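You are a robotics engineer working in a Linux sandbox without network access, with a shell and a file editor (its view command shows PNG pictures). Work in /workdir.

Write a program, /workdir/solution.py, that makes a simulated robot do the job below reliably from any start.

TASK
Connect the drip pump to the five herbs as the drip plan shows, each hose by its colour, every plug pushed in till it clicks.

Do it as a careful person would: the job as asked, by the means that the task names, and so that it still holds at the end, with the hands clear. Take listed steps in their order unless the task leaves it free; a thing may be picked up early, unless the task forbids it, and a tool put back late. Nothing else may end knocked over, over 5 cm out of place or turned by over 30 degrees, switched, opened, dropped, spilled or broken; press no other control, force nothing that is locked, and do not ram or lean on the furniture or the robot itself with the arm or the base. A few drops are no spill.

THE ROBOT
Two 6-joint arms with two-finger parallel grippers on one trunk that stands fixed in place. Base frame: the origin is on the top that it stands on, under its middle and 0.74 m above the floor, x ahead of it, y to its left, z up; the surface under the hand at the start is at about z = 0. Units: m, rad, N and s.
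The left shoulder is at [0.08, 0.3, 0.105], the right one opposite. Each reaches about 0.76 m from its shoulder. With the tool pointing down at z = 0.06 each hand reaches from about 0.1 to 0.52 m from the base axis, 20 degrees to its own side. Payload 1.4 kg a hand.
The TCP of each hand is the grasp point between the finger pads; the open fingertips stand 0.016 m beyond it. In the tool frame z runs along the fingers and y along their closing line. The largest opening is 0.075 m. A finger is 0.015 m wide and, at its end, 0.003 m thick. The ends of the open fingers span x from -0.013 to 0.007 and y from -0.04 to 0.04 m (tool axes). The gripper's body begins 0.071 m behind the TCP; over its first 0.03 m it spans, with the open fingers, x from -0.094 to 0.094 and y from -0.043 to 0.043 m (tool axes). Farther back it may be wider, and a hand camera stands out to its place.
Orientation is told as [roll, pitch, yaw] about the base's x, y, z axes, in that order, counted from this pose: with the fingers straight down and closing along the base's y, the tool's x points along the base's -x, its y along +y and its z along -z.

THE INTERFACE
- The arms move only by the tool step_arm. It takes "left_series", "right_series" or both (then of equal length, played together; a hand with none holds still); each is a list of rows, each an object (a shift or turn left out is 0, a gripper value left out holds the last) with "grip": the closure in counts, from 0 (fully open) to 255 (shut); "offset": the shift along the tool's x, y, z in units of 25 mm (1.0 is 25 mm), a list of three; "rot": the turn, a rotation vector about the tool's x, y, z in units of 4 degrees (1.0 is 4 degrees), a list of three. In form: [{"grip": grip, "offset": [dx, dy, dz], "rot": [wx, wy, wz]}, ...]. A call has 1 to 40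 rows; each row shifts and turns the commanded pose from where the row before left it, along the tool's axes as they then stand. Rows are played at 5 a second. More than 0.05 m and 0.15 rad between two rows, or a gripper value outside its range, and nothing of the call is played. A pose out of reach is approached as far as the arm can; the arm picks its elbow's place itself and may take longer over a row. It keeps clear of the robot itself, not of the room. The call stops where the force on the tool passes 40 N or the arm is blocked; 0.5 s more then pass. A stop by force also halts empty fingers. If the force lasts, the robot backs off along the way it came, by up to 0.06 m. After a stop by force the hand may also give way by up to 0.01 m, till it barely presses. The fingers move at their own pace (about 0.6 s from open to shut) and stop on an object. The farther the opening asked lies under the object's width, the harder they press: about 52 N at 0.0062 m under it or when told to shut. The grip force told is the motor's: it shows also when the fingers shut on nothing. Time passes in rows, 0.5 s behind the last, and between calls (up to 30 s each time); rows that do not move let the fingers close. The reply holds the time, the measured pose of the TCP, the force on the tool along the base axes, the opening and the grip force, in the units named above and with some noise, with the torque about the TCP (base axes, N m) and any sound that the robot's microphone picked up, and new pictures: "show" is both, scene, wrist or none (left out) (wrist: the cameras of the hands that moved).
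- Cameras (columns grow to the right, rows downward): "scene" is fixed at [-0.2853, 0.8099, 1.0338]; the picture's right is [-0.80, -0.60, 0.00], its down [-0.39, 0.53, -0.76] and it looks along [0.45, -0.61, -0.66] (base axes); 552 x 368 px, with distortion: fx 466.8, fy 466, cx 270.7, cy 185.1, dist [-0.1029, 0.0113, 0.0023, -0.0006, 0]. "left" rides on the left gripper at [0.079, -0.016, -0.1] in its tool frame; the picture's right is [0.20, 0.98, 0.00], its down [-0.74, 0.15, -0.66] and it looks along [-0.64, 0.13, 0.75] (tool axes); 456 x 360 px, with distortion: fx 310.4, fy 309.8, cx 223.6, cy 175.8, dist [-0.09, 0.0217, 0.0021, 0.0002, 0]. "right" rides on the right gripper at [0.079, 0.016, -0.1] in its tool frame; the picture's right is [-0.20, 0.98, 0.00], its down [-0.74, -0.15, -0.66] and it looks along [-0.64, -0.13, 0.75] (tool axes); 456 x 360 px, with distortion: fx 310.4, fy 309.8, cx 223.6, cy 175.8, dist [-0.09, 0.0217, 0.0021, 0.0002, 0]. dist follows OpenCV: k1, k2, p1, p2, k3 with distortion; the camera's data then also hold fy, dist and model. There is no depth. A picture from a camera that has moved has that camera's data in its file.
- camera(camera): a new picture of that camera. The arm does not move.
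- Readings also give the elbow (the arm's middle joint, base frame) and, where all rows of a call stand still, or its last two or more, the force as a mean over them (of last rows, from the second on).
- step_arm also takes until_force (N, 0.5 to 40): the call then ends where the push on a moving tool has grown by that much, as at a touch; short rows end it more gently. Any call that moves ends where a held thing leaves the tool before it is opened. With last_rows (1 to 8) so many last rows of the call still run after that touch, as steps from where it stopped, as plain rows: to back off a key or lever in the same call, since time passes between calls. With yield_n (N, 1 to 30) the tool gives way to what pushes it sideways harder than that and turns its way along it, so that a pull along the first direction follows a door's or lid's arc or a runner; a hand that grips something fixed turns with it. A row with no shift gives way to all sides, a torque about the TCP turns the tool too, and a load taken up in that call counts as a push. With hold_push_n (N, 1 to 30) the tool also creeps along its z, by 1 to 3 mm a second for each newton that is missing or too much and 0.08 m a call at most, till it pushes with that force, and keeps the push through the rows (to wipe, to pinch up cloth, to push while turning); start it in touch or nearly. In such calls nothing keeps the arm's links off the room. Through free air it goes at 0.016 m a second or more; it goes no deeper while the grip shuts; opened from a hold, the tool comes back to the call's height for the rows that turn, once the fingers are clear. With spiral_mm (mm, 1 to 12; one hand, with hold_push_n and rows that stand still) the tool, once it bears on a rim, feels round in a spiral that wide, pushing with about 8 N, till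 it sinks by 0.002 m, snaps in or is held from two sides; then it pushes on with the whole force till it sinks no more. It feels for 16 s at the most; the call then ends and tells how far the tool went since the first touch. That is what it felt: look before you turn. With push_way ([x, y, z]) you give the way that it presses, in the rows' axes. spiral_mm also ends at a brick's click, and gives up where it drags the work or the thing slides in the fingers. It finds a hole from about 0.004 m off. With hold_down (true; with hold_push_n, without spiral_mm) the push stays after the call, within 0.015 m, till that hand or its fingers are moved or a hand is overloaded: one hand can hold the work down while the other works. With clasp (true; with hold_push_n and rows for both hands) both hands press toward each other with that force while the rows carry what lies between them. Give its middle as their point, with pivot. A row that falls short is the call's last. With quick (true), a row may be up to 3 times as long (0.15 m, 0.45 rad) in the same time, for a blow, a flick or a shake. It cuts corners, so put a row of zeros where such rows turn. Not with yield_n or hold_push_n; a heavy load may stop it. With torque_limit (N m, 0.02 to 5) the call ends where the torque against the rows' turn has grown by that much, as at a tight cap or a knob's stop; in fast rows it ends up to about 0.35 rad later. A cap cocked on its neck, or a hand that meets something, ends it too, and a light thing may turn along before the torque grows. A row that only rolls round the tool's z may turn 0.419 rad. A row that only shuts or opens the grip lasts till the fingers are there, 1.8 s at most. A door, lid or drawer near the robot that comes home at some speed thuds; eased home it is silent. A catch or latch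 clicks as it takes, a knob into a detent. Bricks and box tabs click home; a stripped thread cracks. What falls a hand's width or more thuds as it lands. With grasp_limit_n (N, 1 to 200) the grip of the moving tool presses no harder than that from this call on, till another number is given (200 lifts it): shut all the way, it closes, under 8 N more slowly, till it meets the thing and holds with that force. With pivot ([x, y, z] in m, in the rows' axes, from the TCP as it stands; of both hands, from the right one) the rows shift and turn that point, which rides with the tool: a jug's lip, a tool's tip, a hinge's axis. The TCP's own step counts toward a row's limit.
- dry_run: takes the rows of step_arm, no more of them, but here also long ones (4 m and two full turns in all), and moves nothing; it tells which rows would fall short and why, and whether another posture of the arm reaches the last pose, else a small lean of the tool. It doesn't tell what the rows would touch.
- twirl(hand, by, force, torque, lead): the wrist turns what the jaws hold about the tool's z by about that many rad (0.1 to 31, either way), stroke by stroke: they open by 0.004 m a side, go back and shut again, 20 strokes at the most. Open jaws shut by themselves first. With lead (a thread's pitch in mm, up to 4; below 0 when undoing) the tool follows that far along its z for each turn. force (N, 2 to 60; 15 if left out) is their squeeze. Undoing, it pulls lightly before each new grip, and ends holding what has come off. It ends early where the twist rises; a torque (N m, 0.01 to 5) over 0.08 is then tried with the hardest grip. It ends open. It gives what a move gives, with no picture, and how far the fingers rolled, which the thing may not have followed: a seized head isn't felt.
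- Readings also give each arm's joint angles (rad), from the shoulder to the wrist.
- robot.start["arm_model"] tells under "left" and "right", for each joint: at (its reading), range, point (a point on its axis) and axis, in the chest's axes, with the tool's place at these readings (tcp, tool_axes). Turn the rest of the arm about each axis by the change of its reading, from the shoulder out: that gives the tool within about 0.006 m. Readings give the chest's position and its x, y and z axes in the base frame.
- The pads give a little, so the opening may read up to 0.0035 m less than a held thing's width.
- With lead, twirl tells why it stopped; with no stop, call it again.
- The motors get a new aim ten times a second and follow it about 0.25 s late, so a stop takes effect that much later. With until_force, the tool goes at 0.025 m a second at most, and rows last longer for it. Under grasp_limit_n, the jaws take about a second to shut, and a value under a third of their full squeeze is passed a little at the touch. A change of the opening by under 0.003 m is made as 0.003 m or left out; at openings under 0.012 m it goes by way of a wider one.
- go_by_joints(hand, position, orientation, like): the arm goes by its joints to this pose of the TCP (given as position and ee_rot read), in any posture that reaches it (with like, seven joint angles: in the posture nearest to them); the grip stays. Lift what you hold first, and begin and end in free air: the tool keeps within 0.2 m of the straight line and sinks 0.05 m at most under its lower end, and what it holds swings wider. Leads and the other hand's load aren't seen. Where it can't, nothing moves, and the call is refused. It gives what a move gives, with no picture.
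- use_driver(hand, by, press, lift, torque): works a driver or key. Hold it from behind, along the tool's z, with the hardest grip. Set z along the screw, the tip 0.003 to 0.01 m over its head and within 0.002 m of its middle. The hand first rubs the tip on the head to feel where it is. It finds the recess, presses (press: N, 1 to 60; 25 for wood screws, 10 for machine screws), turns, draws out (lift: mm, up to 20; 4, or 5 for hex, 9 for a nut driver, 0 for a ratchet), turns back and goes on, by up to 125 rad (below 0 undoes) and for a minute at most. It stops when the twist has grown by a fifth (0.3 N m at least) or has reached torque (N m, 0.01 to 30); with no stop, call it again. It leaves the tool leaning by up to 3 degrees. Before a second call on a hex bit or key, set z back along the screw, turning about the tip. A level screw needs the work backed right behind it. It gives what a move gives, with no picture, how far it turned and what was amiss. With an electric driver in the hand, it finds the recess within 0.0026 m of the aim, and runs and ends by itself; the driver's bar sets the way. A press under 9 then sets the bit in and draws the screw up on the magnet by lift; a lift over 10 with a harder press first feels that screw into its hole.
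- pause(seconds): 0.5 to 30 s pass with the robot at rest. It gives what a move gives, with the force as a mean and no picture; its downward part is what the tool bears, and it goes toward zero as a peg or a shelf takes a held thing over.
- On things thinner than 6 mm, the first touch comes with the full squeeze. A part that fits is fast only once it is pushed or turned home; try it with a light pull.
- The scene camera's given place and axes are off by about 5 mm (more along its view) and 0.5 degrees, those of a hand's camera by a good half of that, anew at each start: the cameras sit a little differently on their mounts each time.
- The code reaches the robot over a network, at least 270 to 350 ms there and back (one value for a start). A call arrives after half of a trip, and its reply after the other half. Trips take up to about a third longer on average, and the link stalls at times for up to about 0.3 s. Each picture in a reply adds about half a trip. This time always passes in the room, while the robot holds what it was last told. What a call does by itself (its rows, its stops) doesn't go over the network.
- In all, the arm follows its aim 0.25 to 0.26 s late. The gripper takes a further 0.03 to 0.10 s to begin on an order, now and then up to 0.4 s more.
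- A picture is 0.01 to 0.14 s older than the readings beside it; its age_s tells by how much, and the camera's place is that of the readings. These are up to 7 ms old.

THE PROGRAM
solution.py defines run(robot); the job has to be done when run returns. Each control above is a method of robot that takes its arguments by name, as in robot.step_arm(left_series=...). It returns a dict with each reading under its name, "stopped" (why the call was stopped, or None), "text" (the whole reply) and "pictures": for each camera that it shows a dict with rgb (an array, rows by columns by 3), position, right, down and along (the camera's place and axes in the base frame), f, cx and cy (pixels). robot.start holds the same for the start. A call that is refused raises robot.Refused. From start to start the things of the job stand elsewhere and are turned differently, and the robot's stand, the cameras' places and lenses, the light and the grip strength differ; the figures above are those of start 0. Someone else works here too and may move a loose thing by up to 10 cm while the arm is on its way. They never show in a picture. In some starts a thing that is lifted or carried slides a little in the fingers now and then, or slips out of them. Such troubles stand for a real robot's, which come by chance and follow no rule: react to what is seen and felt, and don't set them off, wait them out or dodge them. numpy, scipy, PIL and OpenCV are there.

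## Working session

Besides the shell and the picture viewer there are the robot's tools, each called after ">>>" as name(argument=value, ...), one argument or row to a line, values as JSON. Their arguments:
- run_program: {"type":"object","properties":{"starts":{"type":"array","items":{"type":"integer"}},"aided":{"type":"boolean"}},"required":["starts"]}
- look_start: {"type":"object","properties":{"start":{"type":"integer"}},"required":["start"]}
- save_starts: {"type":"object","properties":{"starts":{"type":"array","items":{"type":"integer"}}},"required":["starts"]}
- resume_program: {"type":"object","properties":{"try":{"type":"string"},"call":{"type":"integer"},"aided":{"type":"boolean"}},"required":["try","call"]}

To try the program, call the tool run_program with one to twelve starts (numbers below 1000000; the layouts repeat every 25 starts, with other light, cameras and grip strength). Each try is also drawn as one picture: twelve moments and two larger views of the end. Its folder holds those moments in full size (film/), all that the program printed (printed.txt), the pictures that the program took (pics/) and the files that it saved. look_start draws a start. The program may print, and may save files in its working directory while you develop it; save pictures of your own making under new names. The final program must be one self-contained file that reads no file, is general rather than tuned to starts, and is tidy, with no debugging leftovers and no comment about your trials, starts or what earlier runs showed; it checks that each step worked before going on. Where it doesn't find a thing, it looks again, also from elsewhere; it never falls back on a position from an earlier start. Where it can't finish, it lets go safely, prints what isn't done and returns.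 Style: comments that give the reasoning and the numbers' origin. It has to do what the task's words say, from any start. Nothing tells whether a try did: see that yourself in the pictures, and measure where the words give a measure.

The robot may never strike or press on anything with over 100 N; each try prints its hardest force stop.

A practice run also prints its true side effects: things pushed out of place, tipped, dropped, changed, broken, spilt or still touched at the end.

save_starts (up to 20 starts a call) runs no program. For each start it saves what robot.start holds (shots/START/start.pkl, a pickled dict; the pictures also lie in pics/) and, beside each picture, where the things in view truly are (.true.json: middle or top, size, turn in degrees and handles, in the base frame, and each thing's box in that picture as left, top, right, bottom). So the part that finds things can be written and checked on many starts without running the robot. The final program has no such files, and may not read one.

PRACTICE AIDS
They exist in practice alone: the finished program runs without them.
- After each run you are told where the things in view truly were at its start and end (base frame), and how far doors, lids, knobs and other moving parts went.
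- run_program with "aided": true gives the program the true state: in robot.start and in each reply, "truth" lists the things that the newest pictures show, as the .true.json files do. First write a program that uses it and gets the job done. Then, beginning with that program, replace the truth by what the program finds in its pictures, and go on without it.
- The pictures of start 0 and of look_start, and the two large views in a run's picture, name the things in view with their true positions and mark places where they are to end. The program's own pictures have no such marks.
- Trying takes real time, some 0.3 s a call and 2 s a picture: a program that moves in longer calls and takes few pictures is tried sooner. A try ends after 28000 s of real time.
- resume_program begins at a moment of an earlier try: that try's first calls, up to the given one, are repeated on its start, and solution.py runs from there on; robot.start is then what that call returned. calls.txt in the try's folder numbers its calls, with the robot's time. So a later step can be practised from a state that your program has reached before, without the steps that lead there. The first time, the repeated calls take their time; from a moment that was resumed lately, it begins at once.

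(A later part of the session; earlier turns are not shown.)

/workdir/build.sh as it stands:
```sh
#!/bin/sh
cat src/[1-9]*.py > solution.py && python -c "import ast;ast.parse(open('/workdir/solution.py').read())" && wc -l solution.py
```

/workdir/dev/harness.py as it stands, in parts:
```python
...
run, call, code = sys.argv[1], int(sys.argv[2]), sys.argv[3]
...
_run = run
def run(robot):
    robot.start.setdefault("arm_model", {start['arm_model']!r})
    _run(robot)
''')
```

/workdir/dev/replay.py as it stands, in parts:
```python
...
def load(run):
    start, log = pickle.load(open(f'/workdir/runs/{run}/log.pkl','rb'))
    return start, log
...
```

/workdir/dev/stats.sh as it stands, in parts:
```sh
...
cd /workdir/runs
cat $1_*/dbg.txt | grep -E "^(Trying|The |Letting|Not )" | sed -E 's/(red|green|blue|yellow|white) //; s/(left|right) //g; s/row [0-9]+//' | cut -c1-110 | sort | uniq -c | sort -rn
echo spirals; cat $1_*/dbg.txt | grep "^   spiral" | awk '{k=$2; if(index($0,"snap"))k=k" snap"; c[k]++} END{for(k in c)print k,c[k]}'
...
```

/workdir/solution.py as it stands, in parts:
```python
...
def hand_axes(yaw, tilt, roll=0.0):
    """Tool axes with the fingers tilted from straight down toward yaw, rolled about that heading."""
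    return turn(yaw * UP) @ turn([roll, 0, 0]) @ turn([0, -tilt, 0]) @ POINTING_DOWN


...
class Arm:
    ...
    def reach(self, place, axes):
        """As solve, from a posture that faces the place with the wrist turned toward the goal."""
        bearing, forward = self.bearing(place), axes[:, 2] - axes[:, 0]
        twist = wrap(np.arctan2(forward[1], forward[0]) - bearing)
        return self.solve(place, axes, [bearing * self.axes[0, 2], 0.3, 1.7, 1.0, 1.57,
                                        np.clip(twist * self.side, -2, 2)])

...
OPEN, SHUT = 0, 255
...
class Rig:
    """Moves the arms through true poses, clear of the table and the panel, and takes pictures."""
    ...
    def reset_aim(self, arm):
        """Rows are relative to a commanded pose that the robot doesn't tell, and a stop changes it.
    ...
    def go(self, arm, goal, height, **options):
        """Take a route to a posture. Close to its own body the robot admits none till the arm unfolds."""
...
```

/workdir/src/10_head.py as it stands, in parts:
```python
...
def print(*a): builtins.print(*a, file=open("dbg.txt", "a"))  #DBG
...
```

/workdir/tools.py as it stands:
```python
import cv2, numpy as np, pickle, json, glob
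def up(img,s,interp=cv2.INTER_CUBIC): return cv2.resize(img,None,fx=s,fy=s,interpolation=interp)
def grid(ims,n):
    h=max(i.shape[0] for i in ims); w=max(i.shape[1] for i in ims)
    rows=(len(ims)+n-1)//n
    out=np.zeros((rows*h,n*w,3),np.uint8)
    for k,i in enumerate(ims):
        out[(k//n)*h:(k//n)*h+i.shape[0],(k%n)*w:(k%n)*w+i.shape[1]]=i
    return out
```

View /workdir/runs/035_start160/film.png

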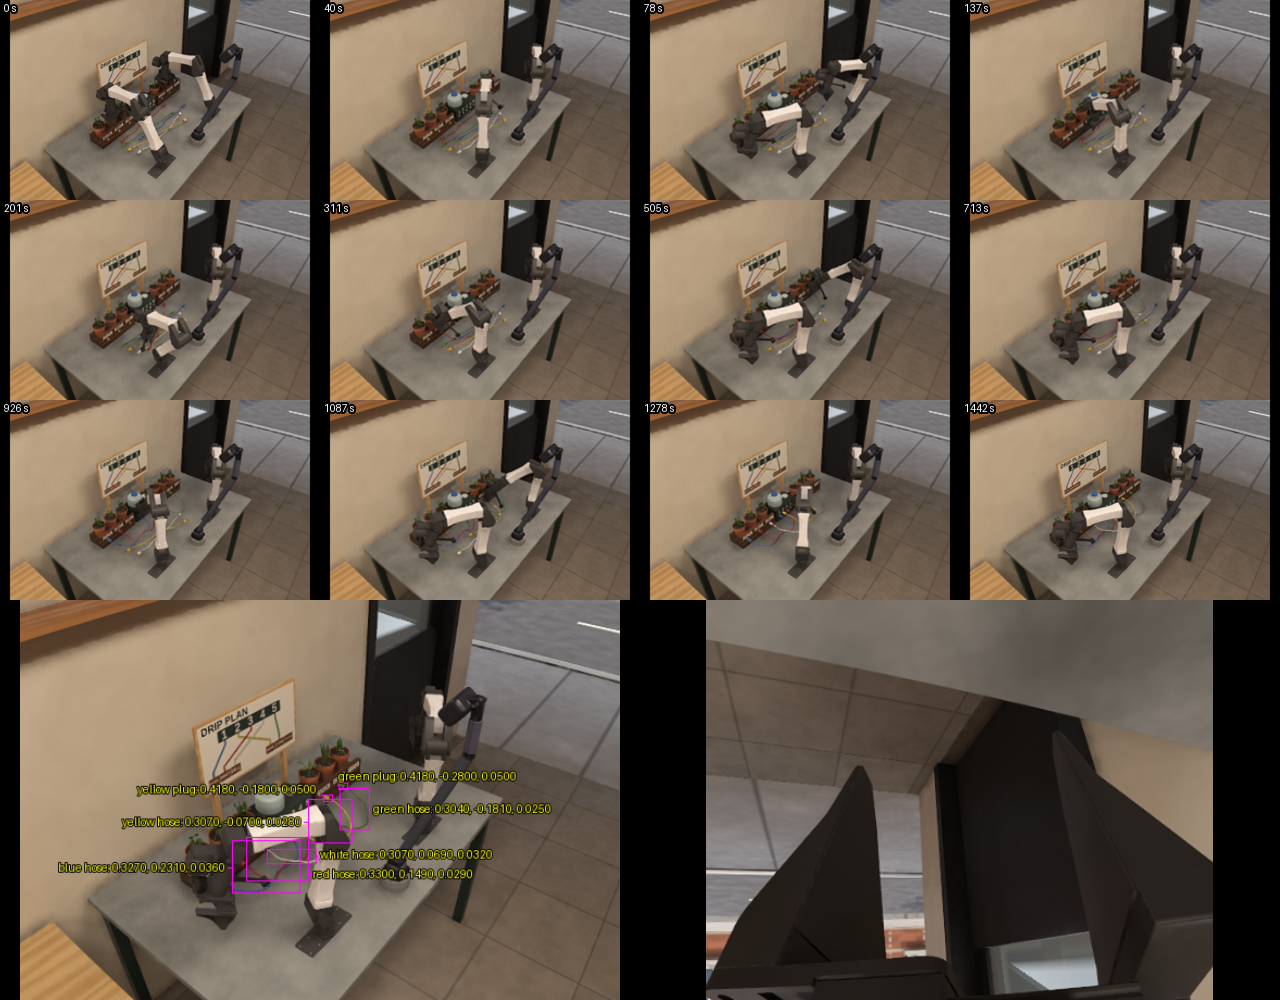

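```bash
cd /workdir && ls runs/035_start160 runs/035_start160/film; ls runs/035_start160/pics | tail -26; cat dev/replay.py | head -60; tail -25 runs/035_start160/calls.txt | cut -c1-200
```

```text
runs/035_start160:
calls.txt
film
film.png
pics
printed.txt
solution.py

runs/035_start160/film:
00_0s.png
01_40s.png
02_78s.png
03_137s.png
04_201s.png
05_311s.png
06_505s.png
07_713s.png
08_926s.png
09_1087s.png
10_1278s.png
11_1442s.png
697_left.json
697_left.png
713_right.json
713_right.png
715_right.json
715_right.png
717_right.json
717_right.png
719_right.json
719_right.png
721_right.json
721_right.png
743_right.json
743_right.png
745_right.json
745_right.png
747_right.json
747_right.png
751_left.json
751_left.png
753_left.json
753_left.png
774_left.json
774_left.png
776_left.json
776_left.png
import os
os.environ['OMP_NUM_THREADS']='1'
import glob, pickle, numpy as np, cv2
exec(''.join(open(f).read() for f in sorted(glob.glob('/workdir/src/[1-9]*.py'))))
print=builtins.print
from tools import up, grid
def load(run):
    start, log = pickle.load(open(f'/workdir/runs/{run}/log.pkl','rb'))
    return start, log
def view_of(start, r, name, cal=None, tab=None):
    arm = Arm(start, name); k = 0 if name=='left' else 1
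    arm.note(r); arm.calibration = r['cals'][k] if cal is None else cal[k]
    arm.table_colour = r['tabs'][k] if tab is None else tab[k]
    return View(r['pictures'][name], arm)
def save(name, img): cv2.imwrite('/workdir/tmp/'+name+'.png', np.ascontiguousarray(img[...,::-1]))
def draw_plug(v, im, p, s, origin, col=(255,0,255), held=False):
    si=p.place-v.place; sw=np.cross(si,p.axis)
    along, radius, angle, barrel, _ = plug_outline(np.linalg.norm(sw)/max(si@p.axis,1e-3),held); sw/=np.linalg.norm(sw)
    radius=radius*np.where(barrel,0.96,1)
    out=np.outer(np.cos(angle),np.cross(sw,p.axis))+np.outer(np.sin(angle),sw)
    for u in v.project(np.vstack([p.place+np.outer(along,p.axis)+out*radius[:,None],p.place+PIN_END*p.axis])):
        cv2.circle(im,tuple(np.round((u-origin+0.5)*s-0.5).astype(int)),1,col,-1)
def draw_ring(v, im, c, P, s, origin, col=(0,255,255)):
    a=np.radians(np.arange(0,360,20))
    for r in (0.0085,0.0035):
        for u in v.project(c+r*(np.outer(np.cos(a),P.left)+np.outer(np.sin(a),UP))):
            cv2.circle(im,tuple(np.round((u-origin+0.5)*s-0.5).astype(int)),1,col,-1)
def crop_at(v, pt, w=55, h=50, s=3.5):
    c=np.clip(v.project(pt)[0].astype(int),[w,h],[v.width-w,v.height-h])
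    im=v.rgb[c[1]-h:c[1]+h,c[0]-w:c[0]+w]
    return up(np.clip(255*(im/v.arm.table_colour*0.55)**0.8,0,255).astype(np.uint8),s), c-[w,h]
def label(im,t):
    im=np.ascontiguousarray(im[::-1,::-1]); cv2.putText(im,t,(5,15),0,0.5,(255,255,0),1); return im
np.set_printoptions(suppress=True,linewidth=200)
697 1401.1 s step_arm
698 1402.1 s dry_run
699 1404.9 s step_arm
700 1406.5 s step_arm
701 1408.1 s step_arm
702 1409.8 s step_arm
703 1411.4 s step_arm
704 1413.0 s step_arm
705 1414.3 s step_arm
706 1415.8 s step_arm
707 1417.3 s step_arm
708 1418.7 s step_arm
709 1421.8 s step_arm
710 1423.2 s step_arm
711 1426.2 s step_arm
712 1427.6 s step_arm
713 1428.7 s go_by_joints
714 1430.2 s step_arm
715 1431.6 s step_arm
716 1432.0 s dry_run
717 1435.0 s step_arm
718 1436.1 s dry_run
719 1438.5 s step_arm
720 1439.4 s dry_run
721 1442.2 s step_arm
```

```bash
cd /workdir && cmp solution.py old/final_035.py && python3 - <<'EOF'
s=open('old/final_035.py').read()
s=s[:s.index('def run(robot):')]+'''def run(robot):
    rig = Rig(robot)
    for arm in rig.arms:
        rig.reset_aim(arm)
        q = arm.reach(np.array([0.2, 0.24 * arm.side, 0.25]), hand_axes(-0.3 * arm.side, np.radians(20)))[0]
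        rig.go(arm, q, 0.12, grip=OPEN, rest=2, look=True)
'''
open('solution.py','w').write(s)
EOF
for s in 151 152 154 160 161; do tail -1 runs/035_start$s/calls.txt; done; cat dev/harness.py | head -30
```

```text
789 1614.3 s step_arm
642 1254.5 s step_arm
562 1147.0 s step_arm
721 1442.2 s step_arm
677 1261.7 s step_arm
# usage: harness.py RUN CALL 'code' : solution.py that takes over the state of a try at that call
import sys, pickle, numpy as np, subprocess, textwrap
run, call, code = sys.argv[1], int(sys.argv[2]), sys.argv[3]
start, log = pickle.load(open(f'/workdir/runs/{run}/log.pkl','rb')); r = log[-1]
subprocess.run(['./build.sh'], cwd='/workdir')
L=lambda a: np.asarray(a).tolist()
open('/workdir/solution.py','a').write(f'''

def connect(self):
    rig = self.rig
    for arm, c, t in zip(rig.arms, {L(r['cals'])}, {L(r['tabs'])}):
        arm.calibration, arm.table_colour = np.array(c), np.array(t)
        rig.reset_aim(arm)
    rig.panel = Panel(*{L(r['panel'])})
    self.plan = dict(blue=(0,5), yellow=(1,8), red=(2,6), white=(3,7), green=(4,9))
    global PATIENCE
    PATIENCE = rig.reply["time"] + 1500
    for i in range(10): self.expected[i] = self.panel.socket(i) - 0.06 * self.panel.inward
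    def done(*indices):
        for i in indices: self.panel.seated[i] = self.hose_of(i)[0]; self.clicked.add(i)
{textwrap.indent(code, "    ")}
Job.connect = connect
_run = run
def run(robot):
    robot.start.setdefault("arm_model", {start['arm_model']!r})
    _run(robot)
''')
```

>>> resume_program(
  try="035_start160",
  call=721,
)

```text
start 160: the program ran to its end; ended at 1453 s after 6 calls; force stops 4, the hardest at 42 N; side effects: none; picture: runs/036_start160/film.png
truly, at the start (base frame, m): blue hose middle [0.28, -0.016, 0.004]; blue plug middle [0.306, 0.217, 0.008], turned 23.0 degrees; blue plug middle [0.274, -0.25, 0.008], turned 59.0 degrees; yellow hose middle [0.235, 0.106, 0.006]; yellow plug middle [0.293, 0.333, 0.008], turned 155.0 degrees; yellow plug middle [0.173, -0.12, 0.008], turned -68.0 degrees; red hose middle [0.388, 0.07, 0.004]; red plug middle [0.386, 0.304, 0.008], turned 110.0 degrees; red plug middle [0.392, -0.165, 0.008], turned 18.0 degrees; white hose middle [0.221, 0.078, 0.004]; white plug middle [0.231, 0.312, 0.008], turned 10.0 degrees; white plug middle [0.241, -0.155, 0.008], turned 25.0 degrees; green hose middle [0.319, 0.097, 0.004]; green plug middle [0.347, 0.329, 0.008], turned 0.0 degrees; green plug middle [0.29, -0.136, 0.008], turned 5.0 degrees
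truly, at the end (base frame, m): blue hose middle [0.327, 0.231, 0.036]; blue plug middle [0.419, 0.38, 0.05], turned 50.0 degrees; blue plug middle [0.418, 0.08, 0.05], turned 146.0 degrees; yellow hose middle [0.307, -0.07, 0.028]; yellow plug middle [0.419, 0.04, 0.05], turned -90.0 degrees; yellow plug middle [0.418, -0.18, 0.05], turned -91.0 degrees; red hose middle [0.33, 0.149, 0.029]; red plug middle [0.419, 0.28, 0.05], turned -20.0 degrees; red plug middle [0.419, 0.0, 0.05], turned -173.0 degrees; white hose middle [0.307, 0.069, 0.032]; white plug middle [0.419, 0.18, 0.05], turned -30.0 degrees; white plug middle [0.419, -0.04, 0.05], turned 155.0 degrees; green hose middle [0.304, -0.181, 0.025]; green plug middle [0.419, -0.08, 0.05], turned 28.0 degrees; green plug middle [0.418, -0.28, 0.05], turned -161.0 degrees
```

```bash
cd /workdir && tail -8 solution.py && ls runs | tail -4 && ls -l old/final_035.py && cmp old/final_035.py runs/035_start160/solution.py && echo "backup equals the tried file"
```

```text
def run(robot):
    rig = Rig(robot)
    for arm in rig.arms:
        rig.reset_aim(arm)
        q = arm.reach(np.array([0.2, 0.24 * arm.side, 0.25]), hand_axes(-0.3 * arm.side, np.radians(20)))[0]
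        rig.go(arm, q, 0.12, grip=OPEN, rest=2, look=True)
035_start159
035_start160
035_start161
036_start160
-rw-r--r-- 1 agent agent 111208 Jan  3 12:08 old/final_035.py
backup equals the tried file
```

>>> resume_program(
  try="035_start151",
  call=789,
)

```text
start 151: the program ran to its end; ended at 1626 s after 6 calls; force stops 1, the hardest at 45 N; side effects: none; picture: runs/037_start151/film.png
truly, at the start (base frame, m): blue hose middle [0.296, -0.087, 0.006]; blue plug middle [0.346, -0.316, 0.008], turned -166.0 degrees; yellow hose middle [0.177, 0.143, 0.006]; yellow plug middle [0.257, 0.364, 0.008], turned -22.0 degrees; yellow plug middle [0.091, -0.075, 0.008], turned 158.0 degrees; red hose middle [0.331, -0.059, 0.004]; red plug middle [0.374, 0.171, 0.008], turned 108.0 degrees; red plug middle [0.273, -0.286, 0.008], turned 51.0 degrees; white hose middle [0.197, 0.007, 0.004]; white plug middle [0.234, -0.224, 0.008], turned 26.0 degrees; green hose middle [0.339, 0.084, 0.006]; green plug middle [0.308, 0.315, 0.008], turned 3.0 degrees; green plug middle [0.411, -0.137, 0.008], turned -69.0 degrees
truly, at the end (base frame, m): blue hose middle [0.322, 0.231, 0.031]; blue plug middle [0.419, 0.38, 0.05], turned -138.0 degrees; blue plug middle [0.419, 0.08, 0.05], turned -91.0 degrees; yellow hose middle [0.306, -0.069, 0.027]; yellow plug middle [0.419, 0.04, 0.05], turned -90.0 degrees; yellow plug middle [0.418, -0.18, 0.05], turned -90.0 degrees; red hose middle [0.324, 0.137, 0.026]; red plug middle [0.419, 0.28, 0.051], turned 170.0 degrees; red plug middle [0.419, 0.0, 0.05], turned 101.0 degrees; white hose middle [0.307, 0.068, 0.03]; white plug middle [0.418, 0.18, 0.05], turned 26.0 degrees; white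 plug middle [0.419, -0.04, 0.05], turned -125.0 degrees; green hose middle [0.306, -0.181, 0.024]; green plug middle [0.419, -0.08, 0.05], turned 87.0 degrees; green plug middle [0.418, -0.28, 0.05], turned 91.0 degrees
```

>>> resume_program(
  try="035_start152",
  call=642,
)

```text
start 152: the program ran to its end; ended at 1266 s after 6 calls; force stops 0; side effects: none; picture: runs/038_start152/film.png
truly, at the start (base frame, m): blue hose middle [0.381, 0.121, 0.004]; blue plug middle [0.346, 0.353, 0.008], turned 40.0 degrees; blue plug middle [0.422, -0.11, 0.008], turned 56.0 degrees; yellow hose middle [0.159, -0.002, 0.004]; yellow plug middle [0.149, -0.236, 0.008], turned 47.0 degrees; red hose middle [0.324, -0.058, 0.011]; red plug middle [0.304, -0.29, 0.01], turned -20.0 degrees; white hose middle [0.302, 0.01, 0.007]; white plug middle [0.256, 0.24, 0.008], turned 5.0 degrees; white plug middle [0.371, -0.214, 0.008], turned -158.0 degrees; green hose middle [0.299, 0.022, 0.004]; green plug middle [0.32, 0.255, 0.008], turned 17.0 degrees; green plug middle [0.314, -0.21, 0.008], turned -153.0 degrees
truly, at the end (base frame, m): blue hose middle [0.32, 0.233, 0.034]; blue plug middle [0.419, 0.38, 0.05], turned 92.0 degrees; blue plug middle [0.418, 0.08, 0.05], turned 88.0 degrees; yellow hose middle [0.308, -0.068, 0.031]; yellow plug middle [0.419, 0.04, 0.05], turned -33.0 degrees; yellow plug middle [0.418, -0.18, 0.05], turned 154.0 degrees; red hose middle [0.319, 0.138, 0.027]; red plug middle [0.418, 0.28, 0.05], turned 174.0 degrees; red plug middle [0.419, 0.0, 0.05], turned 87.0 degrees; white hose middle [0.307, 0.071, 0.028]; white plug middle [0.419, 0.18, 0.05], turned -90.0 degrees; white plug middle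 [0.419, -0.04, 0.05], turned -90.0 degrees; green hose middle [0.306, -0.188, 0.026]; green plug middle [0.419, -0.08, 0.05], turned -89.0 degrees; green plug middle [0.418, -0.28, 0.05], turned -174.0 degrees
```

>>> resume_program(
  try="035_start154",
  call=562,
)

```text
start 154: the program ran to its end; ended at 1158 s after 6 calls; force stops 0; side effects: none; picture: runs/039_start154/film.png
truly, at the start (base frame, m): blue hose middle [0.309, -0.167, 0.006]; blue plug middle [0.188, 0.025, 0.013], turned 25.0 degrees; blue plug middle [0.35, -0.391, 0.008], turned 124.0 degrees; yellow hose middle [0.182, 0.065, 0.004]; yellow plug middle [0.172, 0.299, 0.008], turned 65.0 degrees; yellow plug middle [0.187, -0.17, 0.008], turned 97.0 degrees; red hose middle [0.374, 0.001, 0.004]; red plug middle [0.384, 0.235, 0.008], turned 108.0 degrees; red plug middle [0.365, -0.234, 0.008], turned 17.0 degrees; white hose middle [0.208, -0.089, 0.004]; white plug middle [0.217, 0.145, 0.008], turned 24.0 degrees; white plug middle [0.198, -0.324, 0.008], turned 13.0 degrees; green hose middle [0.268, -0.091, 0.004]; green plug middle [0.318, 0.135, 0.008], turned -12.0 degrees; green plug middle [0.277, -0.323, 0.008], turned 94.0 degrees
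truly, at the end (base frame, m): blue hose middle [0.322, 0.179, 0.03]; blue plug middle [0.418, 0.33, 0.05], turned 25.0 degrees; blue plug middle [0.419, 0.03, 0.05], turned 168.0 degrees; yellow hose middle [0.308, -0.12, 0.029]; yellow plug middle [0.419, -0.01, 0.05], turned -7.0 degrees; yellow plug middle [0.419, -0.23, 0.05], turned 171.0 degrees; red hose middle [0.32, 0.091, 0.025]; red plug middle [0.419, 0.23, 0.05], turned -11.0 degrees; red plug middle [0.419, -0.05, 0.05], turned -130.0 degrees; white hose middle [0.308, 0.018, 0.027]; white plug middle [0.419, 0.13, 0.05], turned -34.0 degrees; white plug middle [0.419, -0.09, 0.05], turned 162.0 degrees; green hose middle [0.305, -0.23, 0.025]; green plug middle [0.419, -0.13, 0.05], turned 6.0 degrees; green plug middle [0.419, -0.33, 0.05], turned 176.0 degrees
```

>>> resume_program(
  try="035_start161",
  call=677,
)

```text
start 161: the program ran to its end; ended at 1272 s after 6 calls; force stops 0; side effects: none; picture: runs/040_start161/film.png
truly, at the start (base frame, m): blue hose middle [0.267, 0.004, 0.004]; blue plug middle [0.263, 0.238, 0.008], turned 40.0 degrees; blue plug middle [0.272, -0.23, 0.008], turned 39.0 degrees; yellow hose middle [0.153, -0.035, 0.004]; yellow plug middle [0.156, 0.199, 0.008], turned 31.0 degrees; yellow plug middle [0.15, -0.27, 0.008], turned 49.0 degrees; red hose middle [0.371, 0.079, 0.004]; red plug middle [0.364, 0.313, 0.008], turned 111.0 degrees; red plug middle [0.379, -0.156, 0.008], turned 19.0 degrees; white hose middle [0.205, 0.116, 0.004]; white plug middle [0.172, 0.349, 0.008], turned 23.0 degrees; white plug middle [0.238, -0.116, 0.008], turned 17.0 degrees; green hose middle [0.298, 0.098, 0.004]; green plug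 middle [0.282, 0.332, 0.008], turned 11.0 degrees; green plug middle [0.312, -0.136, 0.008], turned 16.0 degrees
truly, at the end (base frame, m): blue hose middle [0.322, 0.278, 0.031]; blue plug middle [0.418, 0.429, 0.05], turned 4.0 degrees; blue plug middle [0.419, 0.13, 0.05], turned -65.0 degrees; yellow hose middle [0.308, -0.02, 0.03]; yellow plug middle [0.419, 0.09, 0.05], turned 80.0 degrees; yellow plug middle [0.419, -0.13, 0.05], turned -172.0 degrees; red hose middle [0.32, 0.191, 0.026]; red plug middle [0.419, 0.33, 0.05], turned -25.0 degrees; red plug middle [0.419, 0.05, 0.05], turned 155.0 degrees; white hose middle [0.308, 0.118, 0.027]; white plug middle [0.418, 0.23, 0.05], turned -26.0 degrees; white plug middle [0.419, 0.01, 0.05], turned -171.0 degrees; green hose middle [0.305, -0.131, 0.026]; green plug middle [0.419, -0.03, 0.05], turned 46.0 degrees; green plug middle [0.418, -0.23, 0.05], turned -137.0 degrees
```

```bash
cd /workdir && cp solution.py dev/viewer_solution.py && cp old/final_035.py solution.py && cmp solution.py runs/035_start150/solution.py && echo restored && tail -8 solution.py
```

```text
restored


def run(robot):
    job = Job(robot)
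    with tolerating("Giving up"):
        job.connect()
    job.stand_clear()
    job.report()
```

```bash
cd /workdir && cmp solution.py runs/035_start161/solution.py && echo "solution.py is the tried file" && grep -cE 'DBG|truth|pickle' solution.py; cat runs/035_start*/printed.txt | sed -E 's/(blue|red|white|green|yellow|left|right) //g; s/row [0-9]+//; s/at [0-9]+ N.*//' | sort | uniq -c; echo; grep -l "sits badly" runs/035_start*/printed.txt | wc -l
python3 - <<'EOF'
import glob, json, cv2, numpy as np
tiles=[]
for d in sorted(glob.glob('/workdir/runs/035_start*')):
    for j in sorted(glob.glob(d+'/pics/*_left.json')+glob.glob(d+'/pics/*_right.json')):
        c=json.load(open(j))
        if c['position'][2]>0.3 and c['along'][2]>-0.35:
            im=cv2.imread(j[:-5]+'.png')[::-1,::-1].copy()
            cv2.putText(im,d[-3:],(5,25),0,0.8,(0,255,255),2); tiles.append(im); break
print(len(tiles))
while len(tiles)%4: tiles.append(np.zeros_like(tiles[0]))
cv2.imwrite('/workdir/tmp/plans.png',np.vstack([np.hstack(tiles[i:i+4]) for i in range(0,len(tiles),4)]))
EOF
```

```text
solution.py is the tried file
0
     12 All five hoses are connected as the plan shows.
      3 The push ended early: the arm stopped in  (hand): the force on the tool passed its limit 
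      3 Trying again: the arm stopped in  (hand): the force on the tool passed its limit 
      1 Trying again: the fingers did not close on the hose alone.
      1 Trying again: the fingers did not close on the plug alone.
      2 Trying again: the hose cannot be reached.
      2 Trying again: the plug is not where it was seen.
      7 Trying again: the plug sits badly in the fingers.

6
12
```

View /workdir/tmp/plans.png

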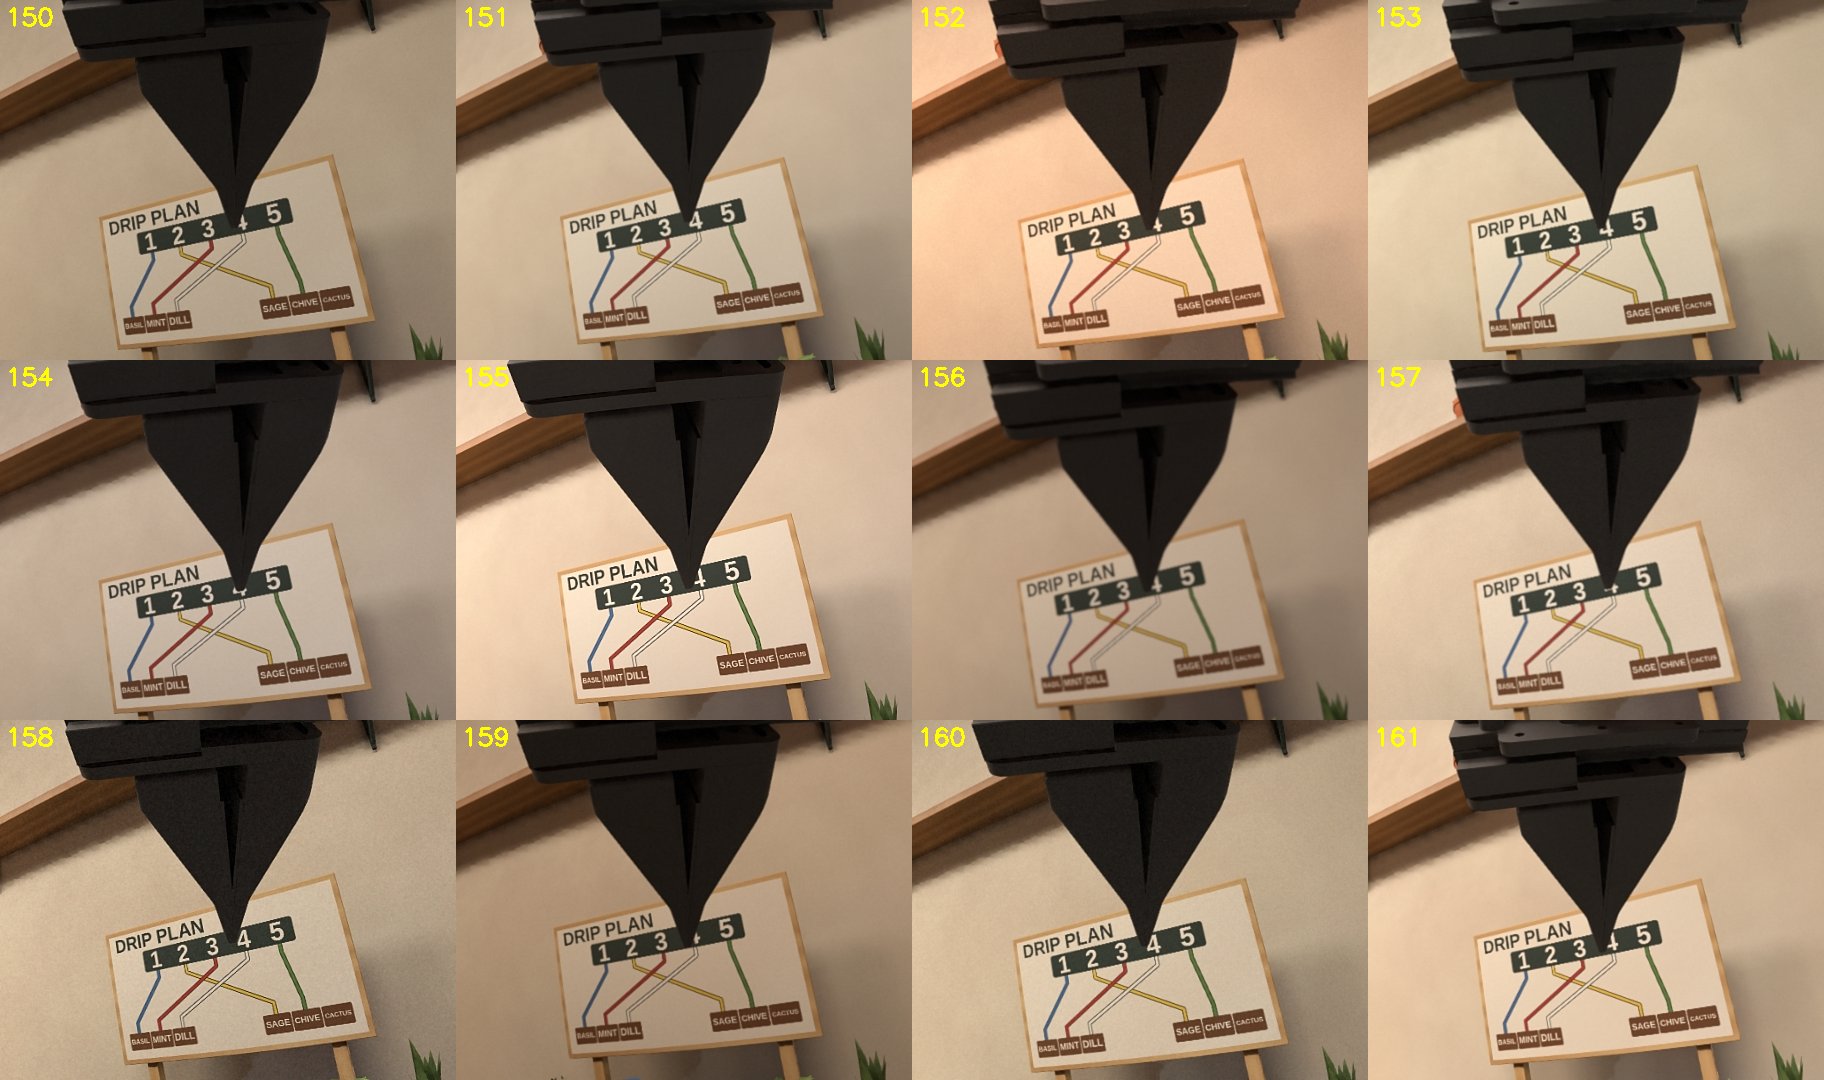

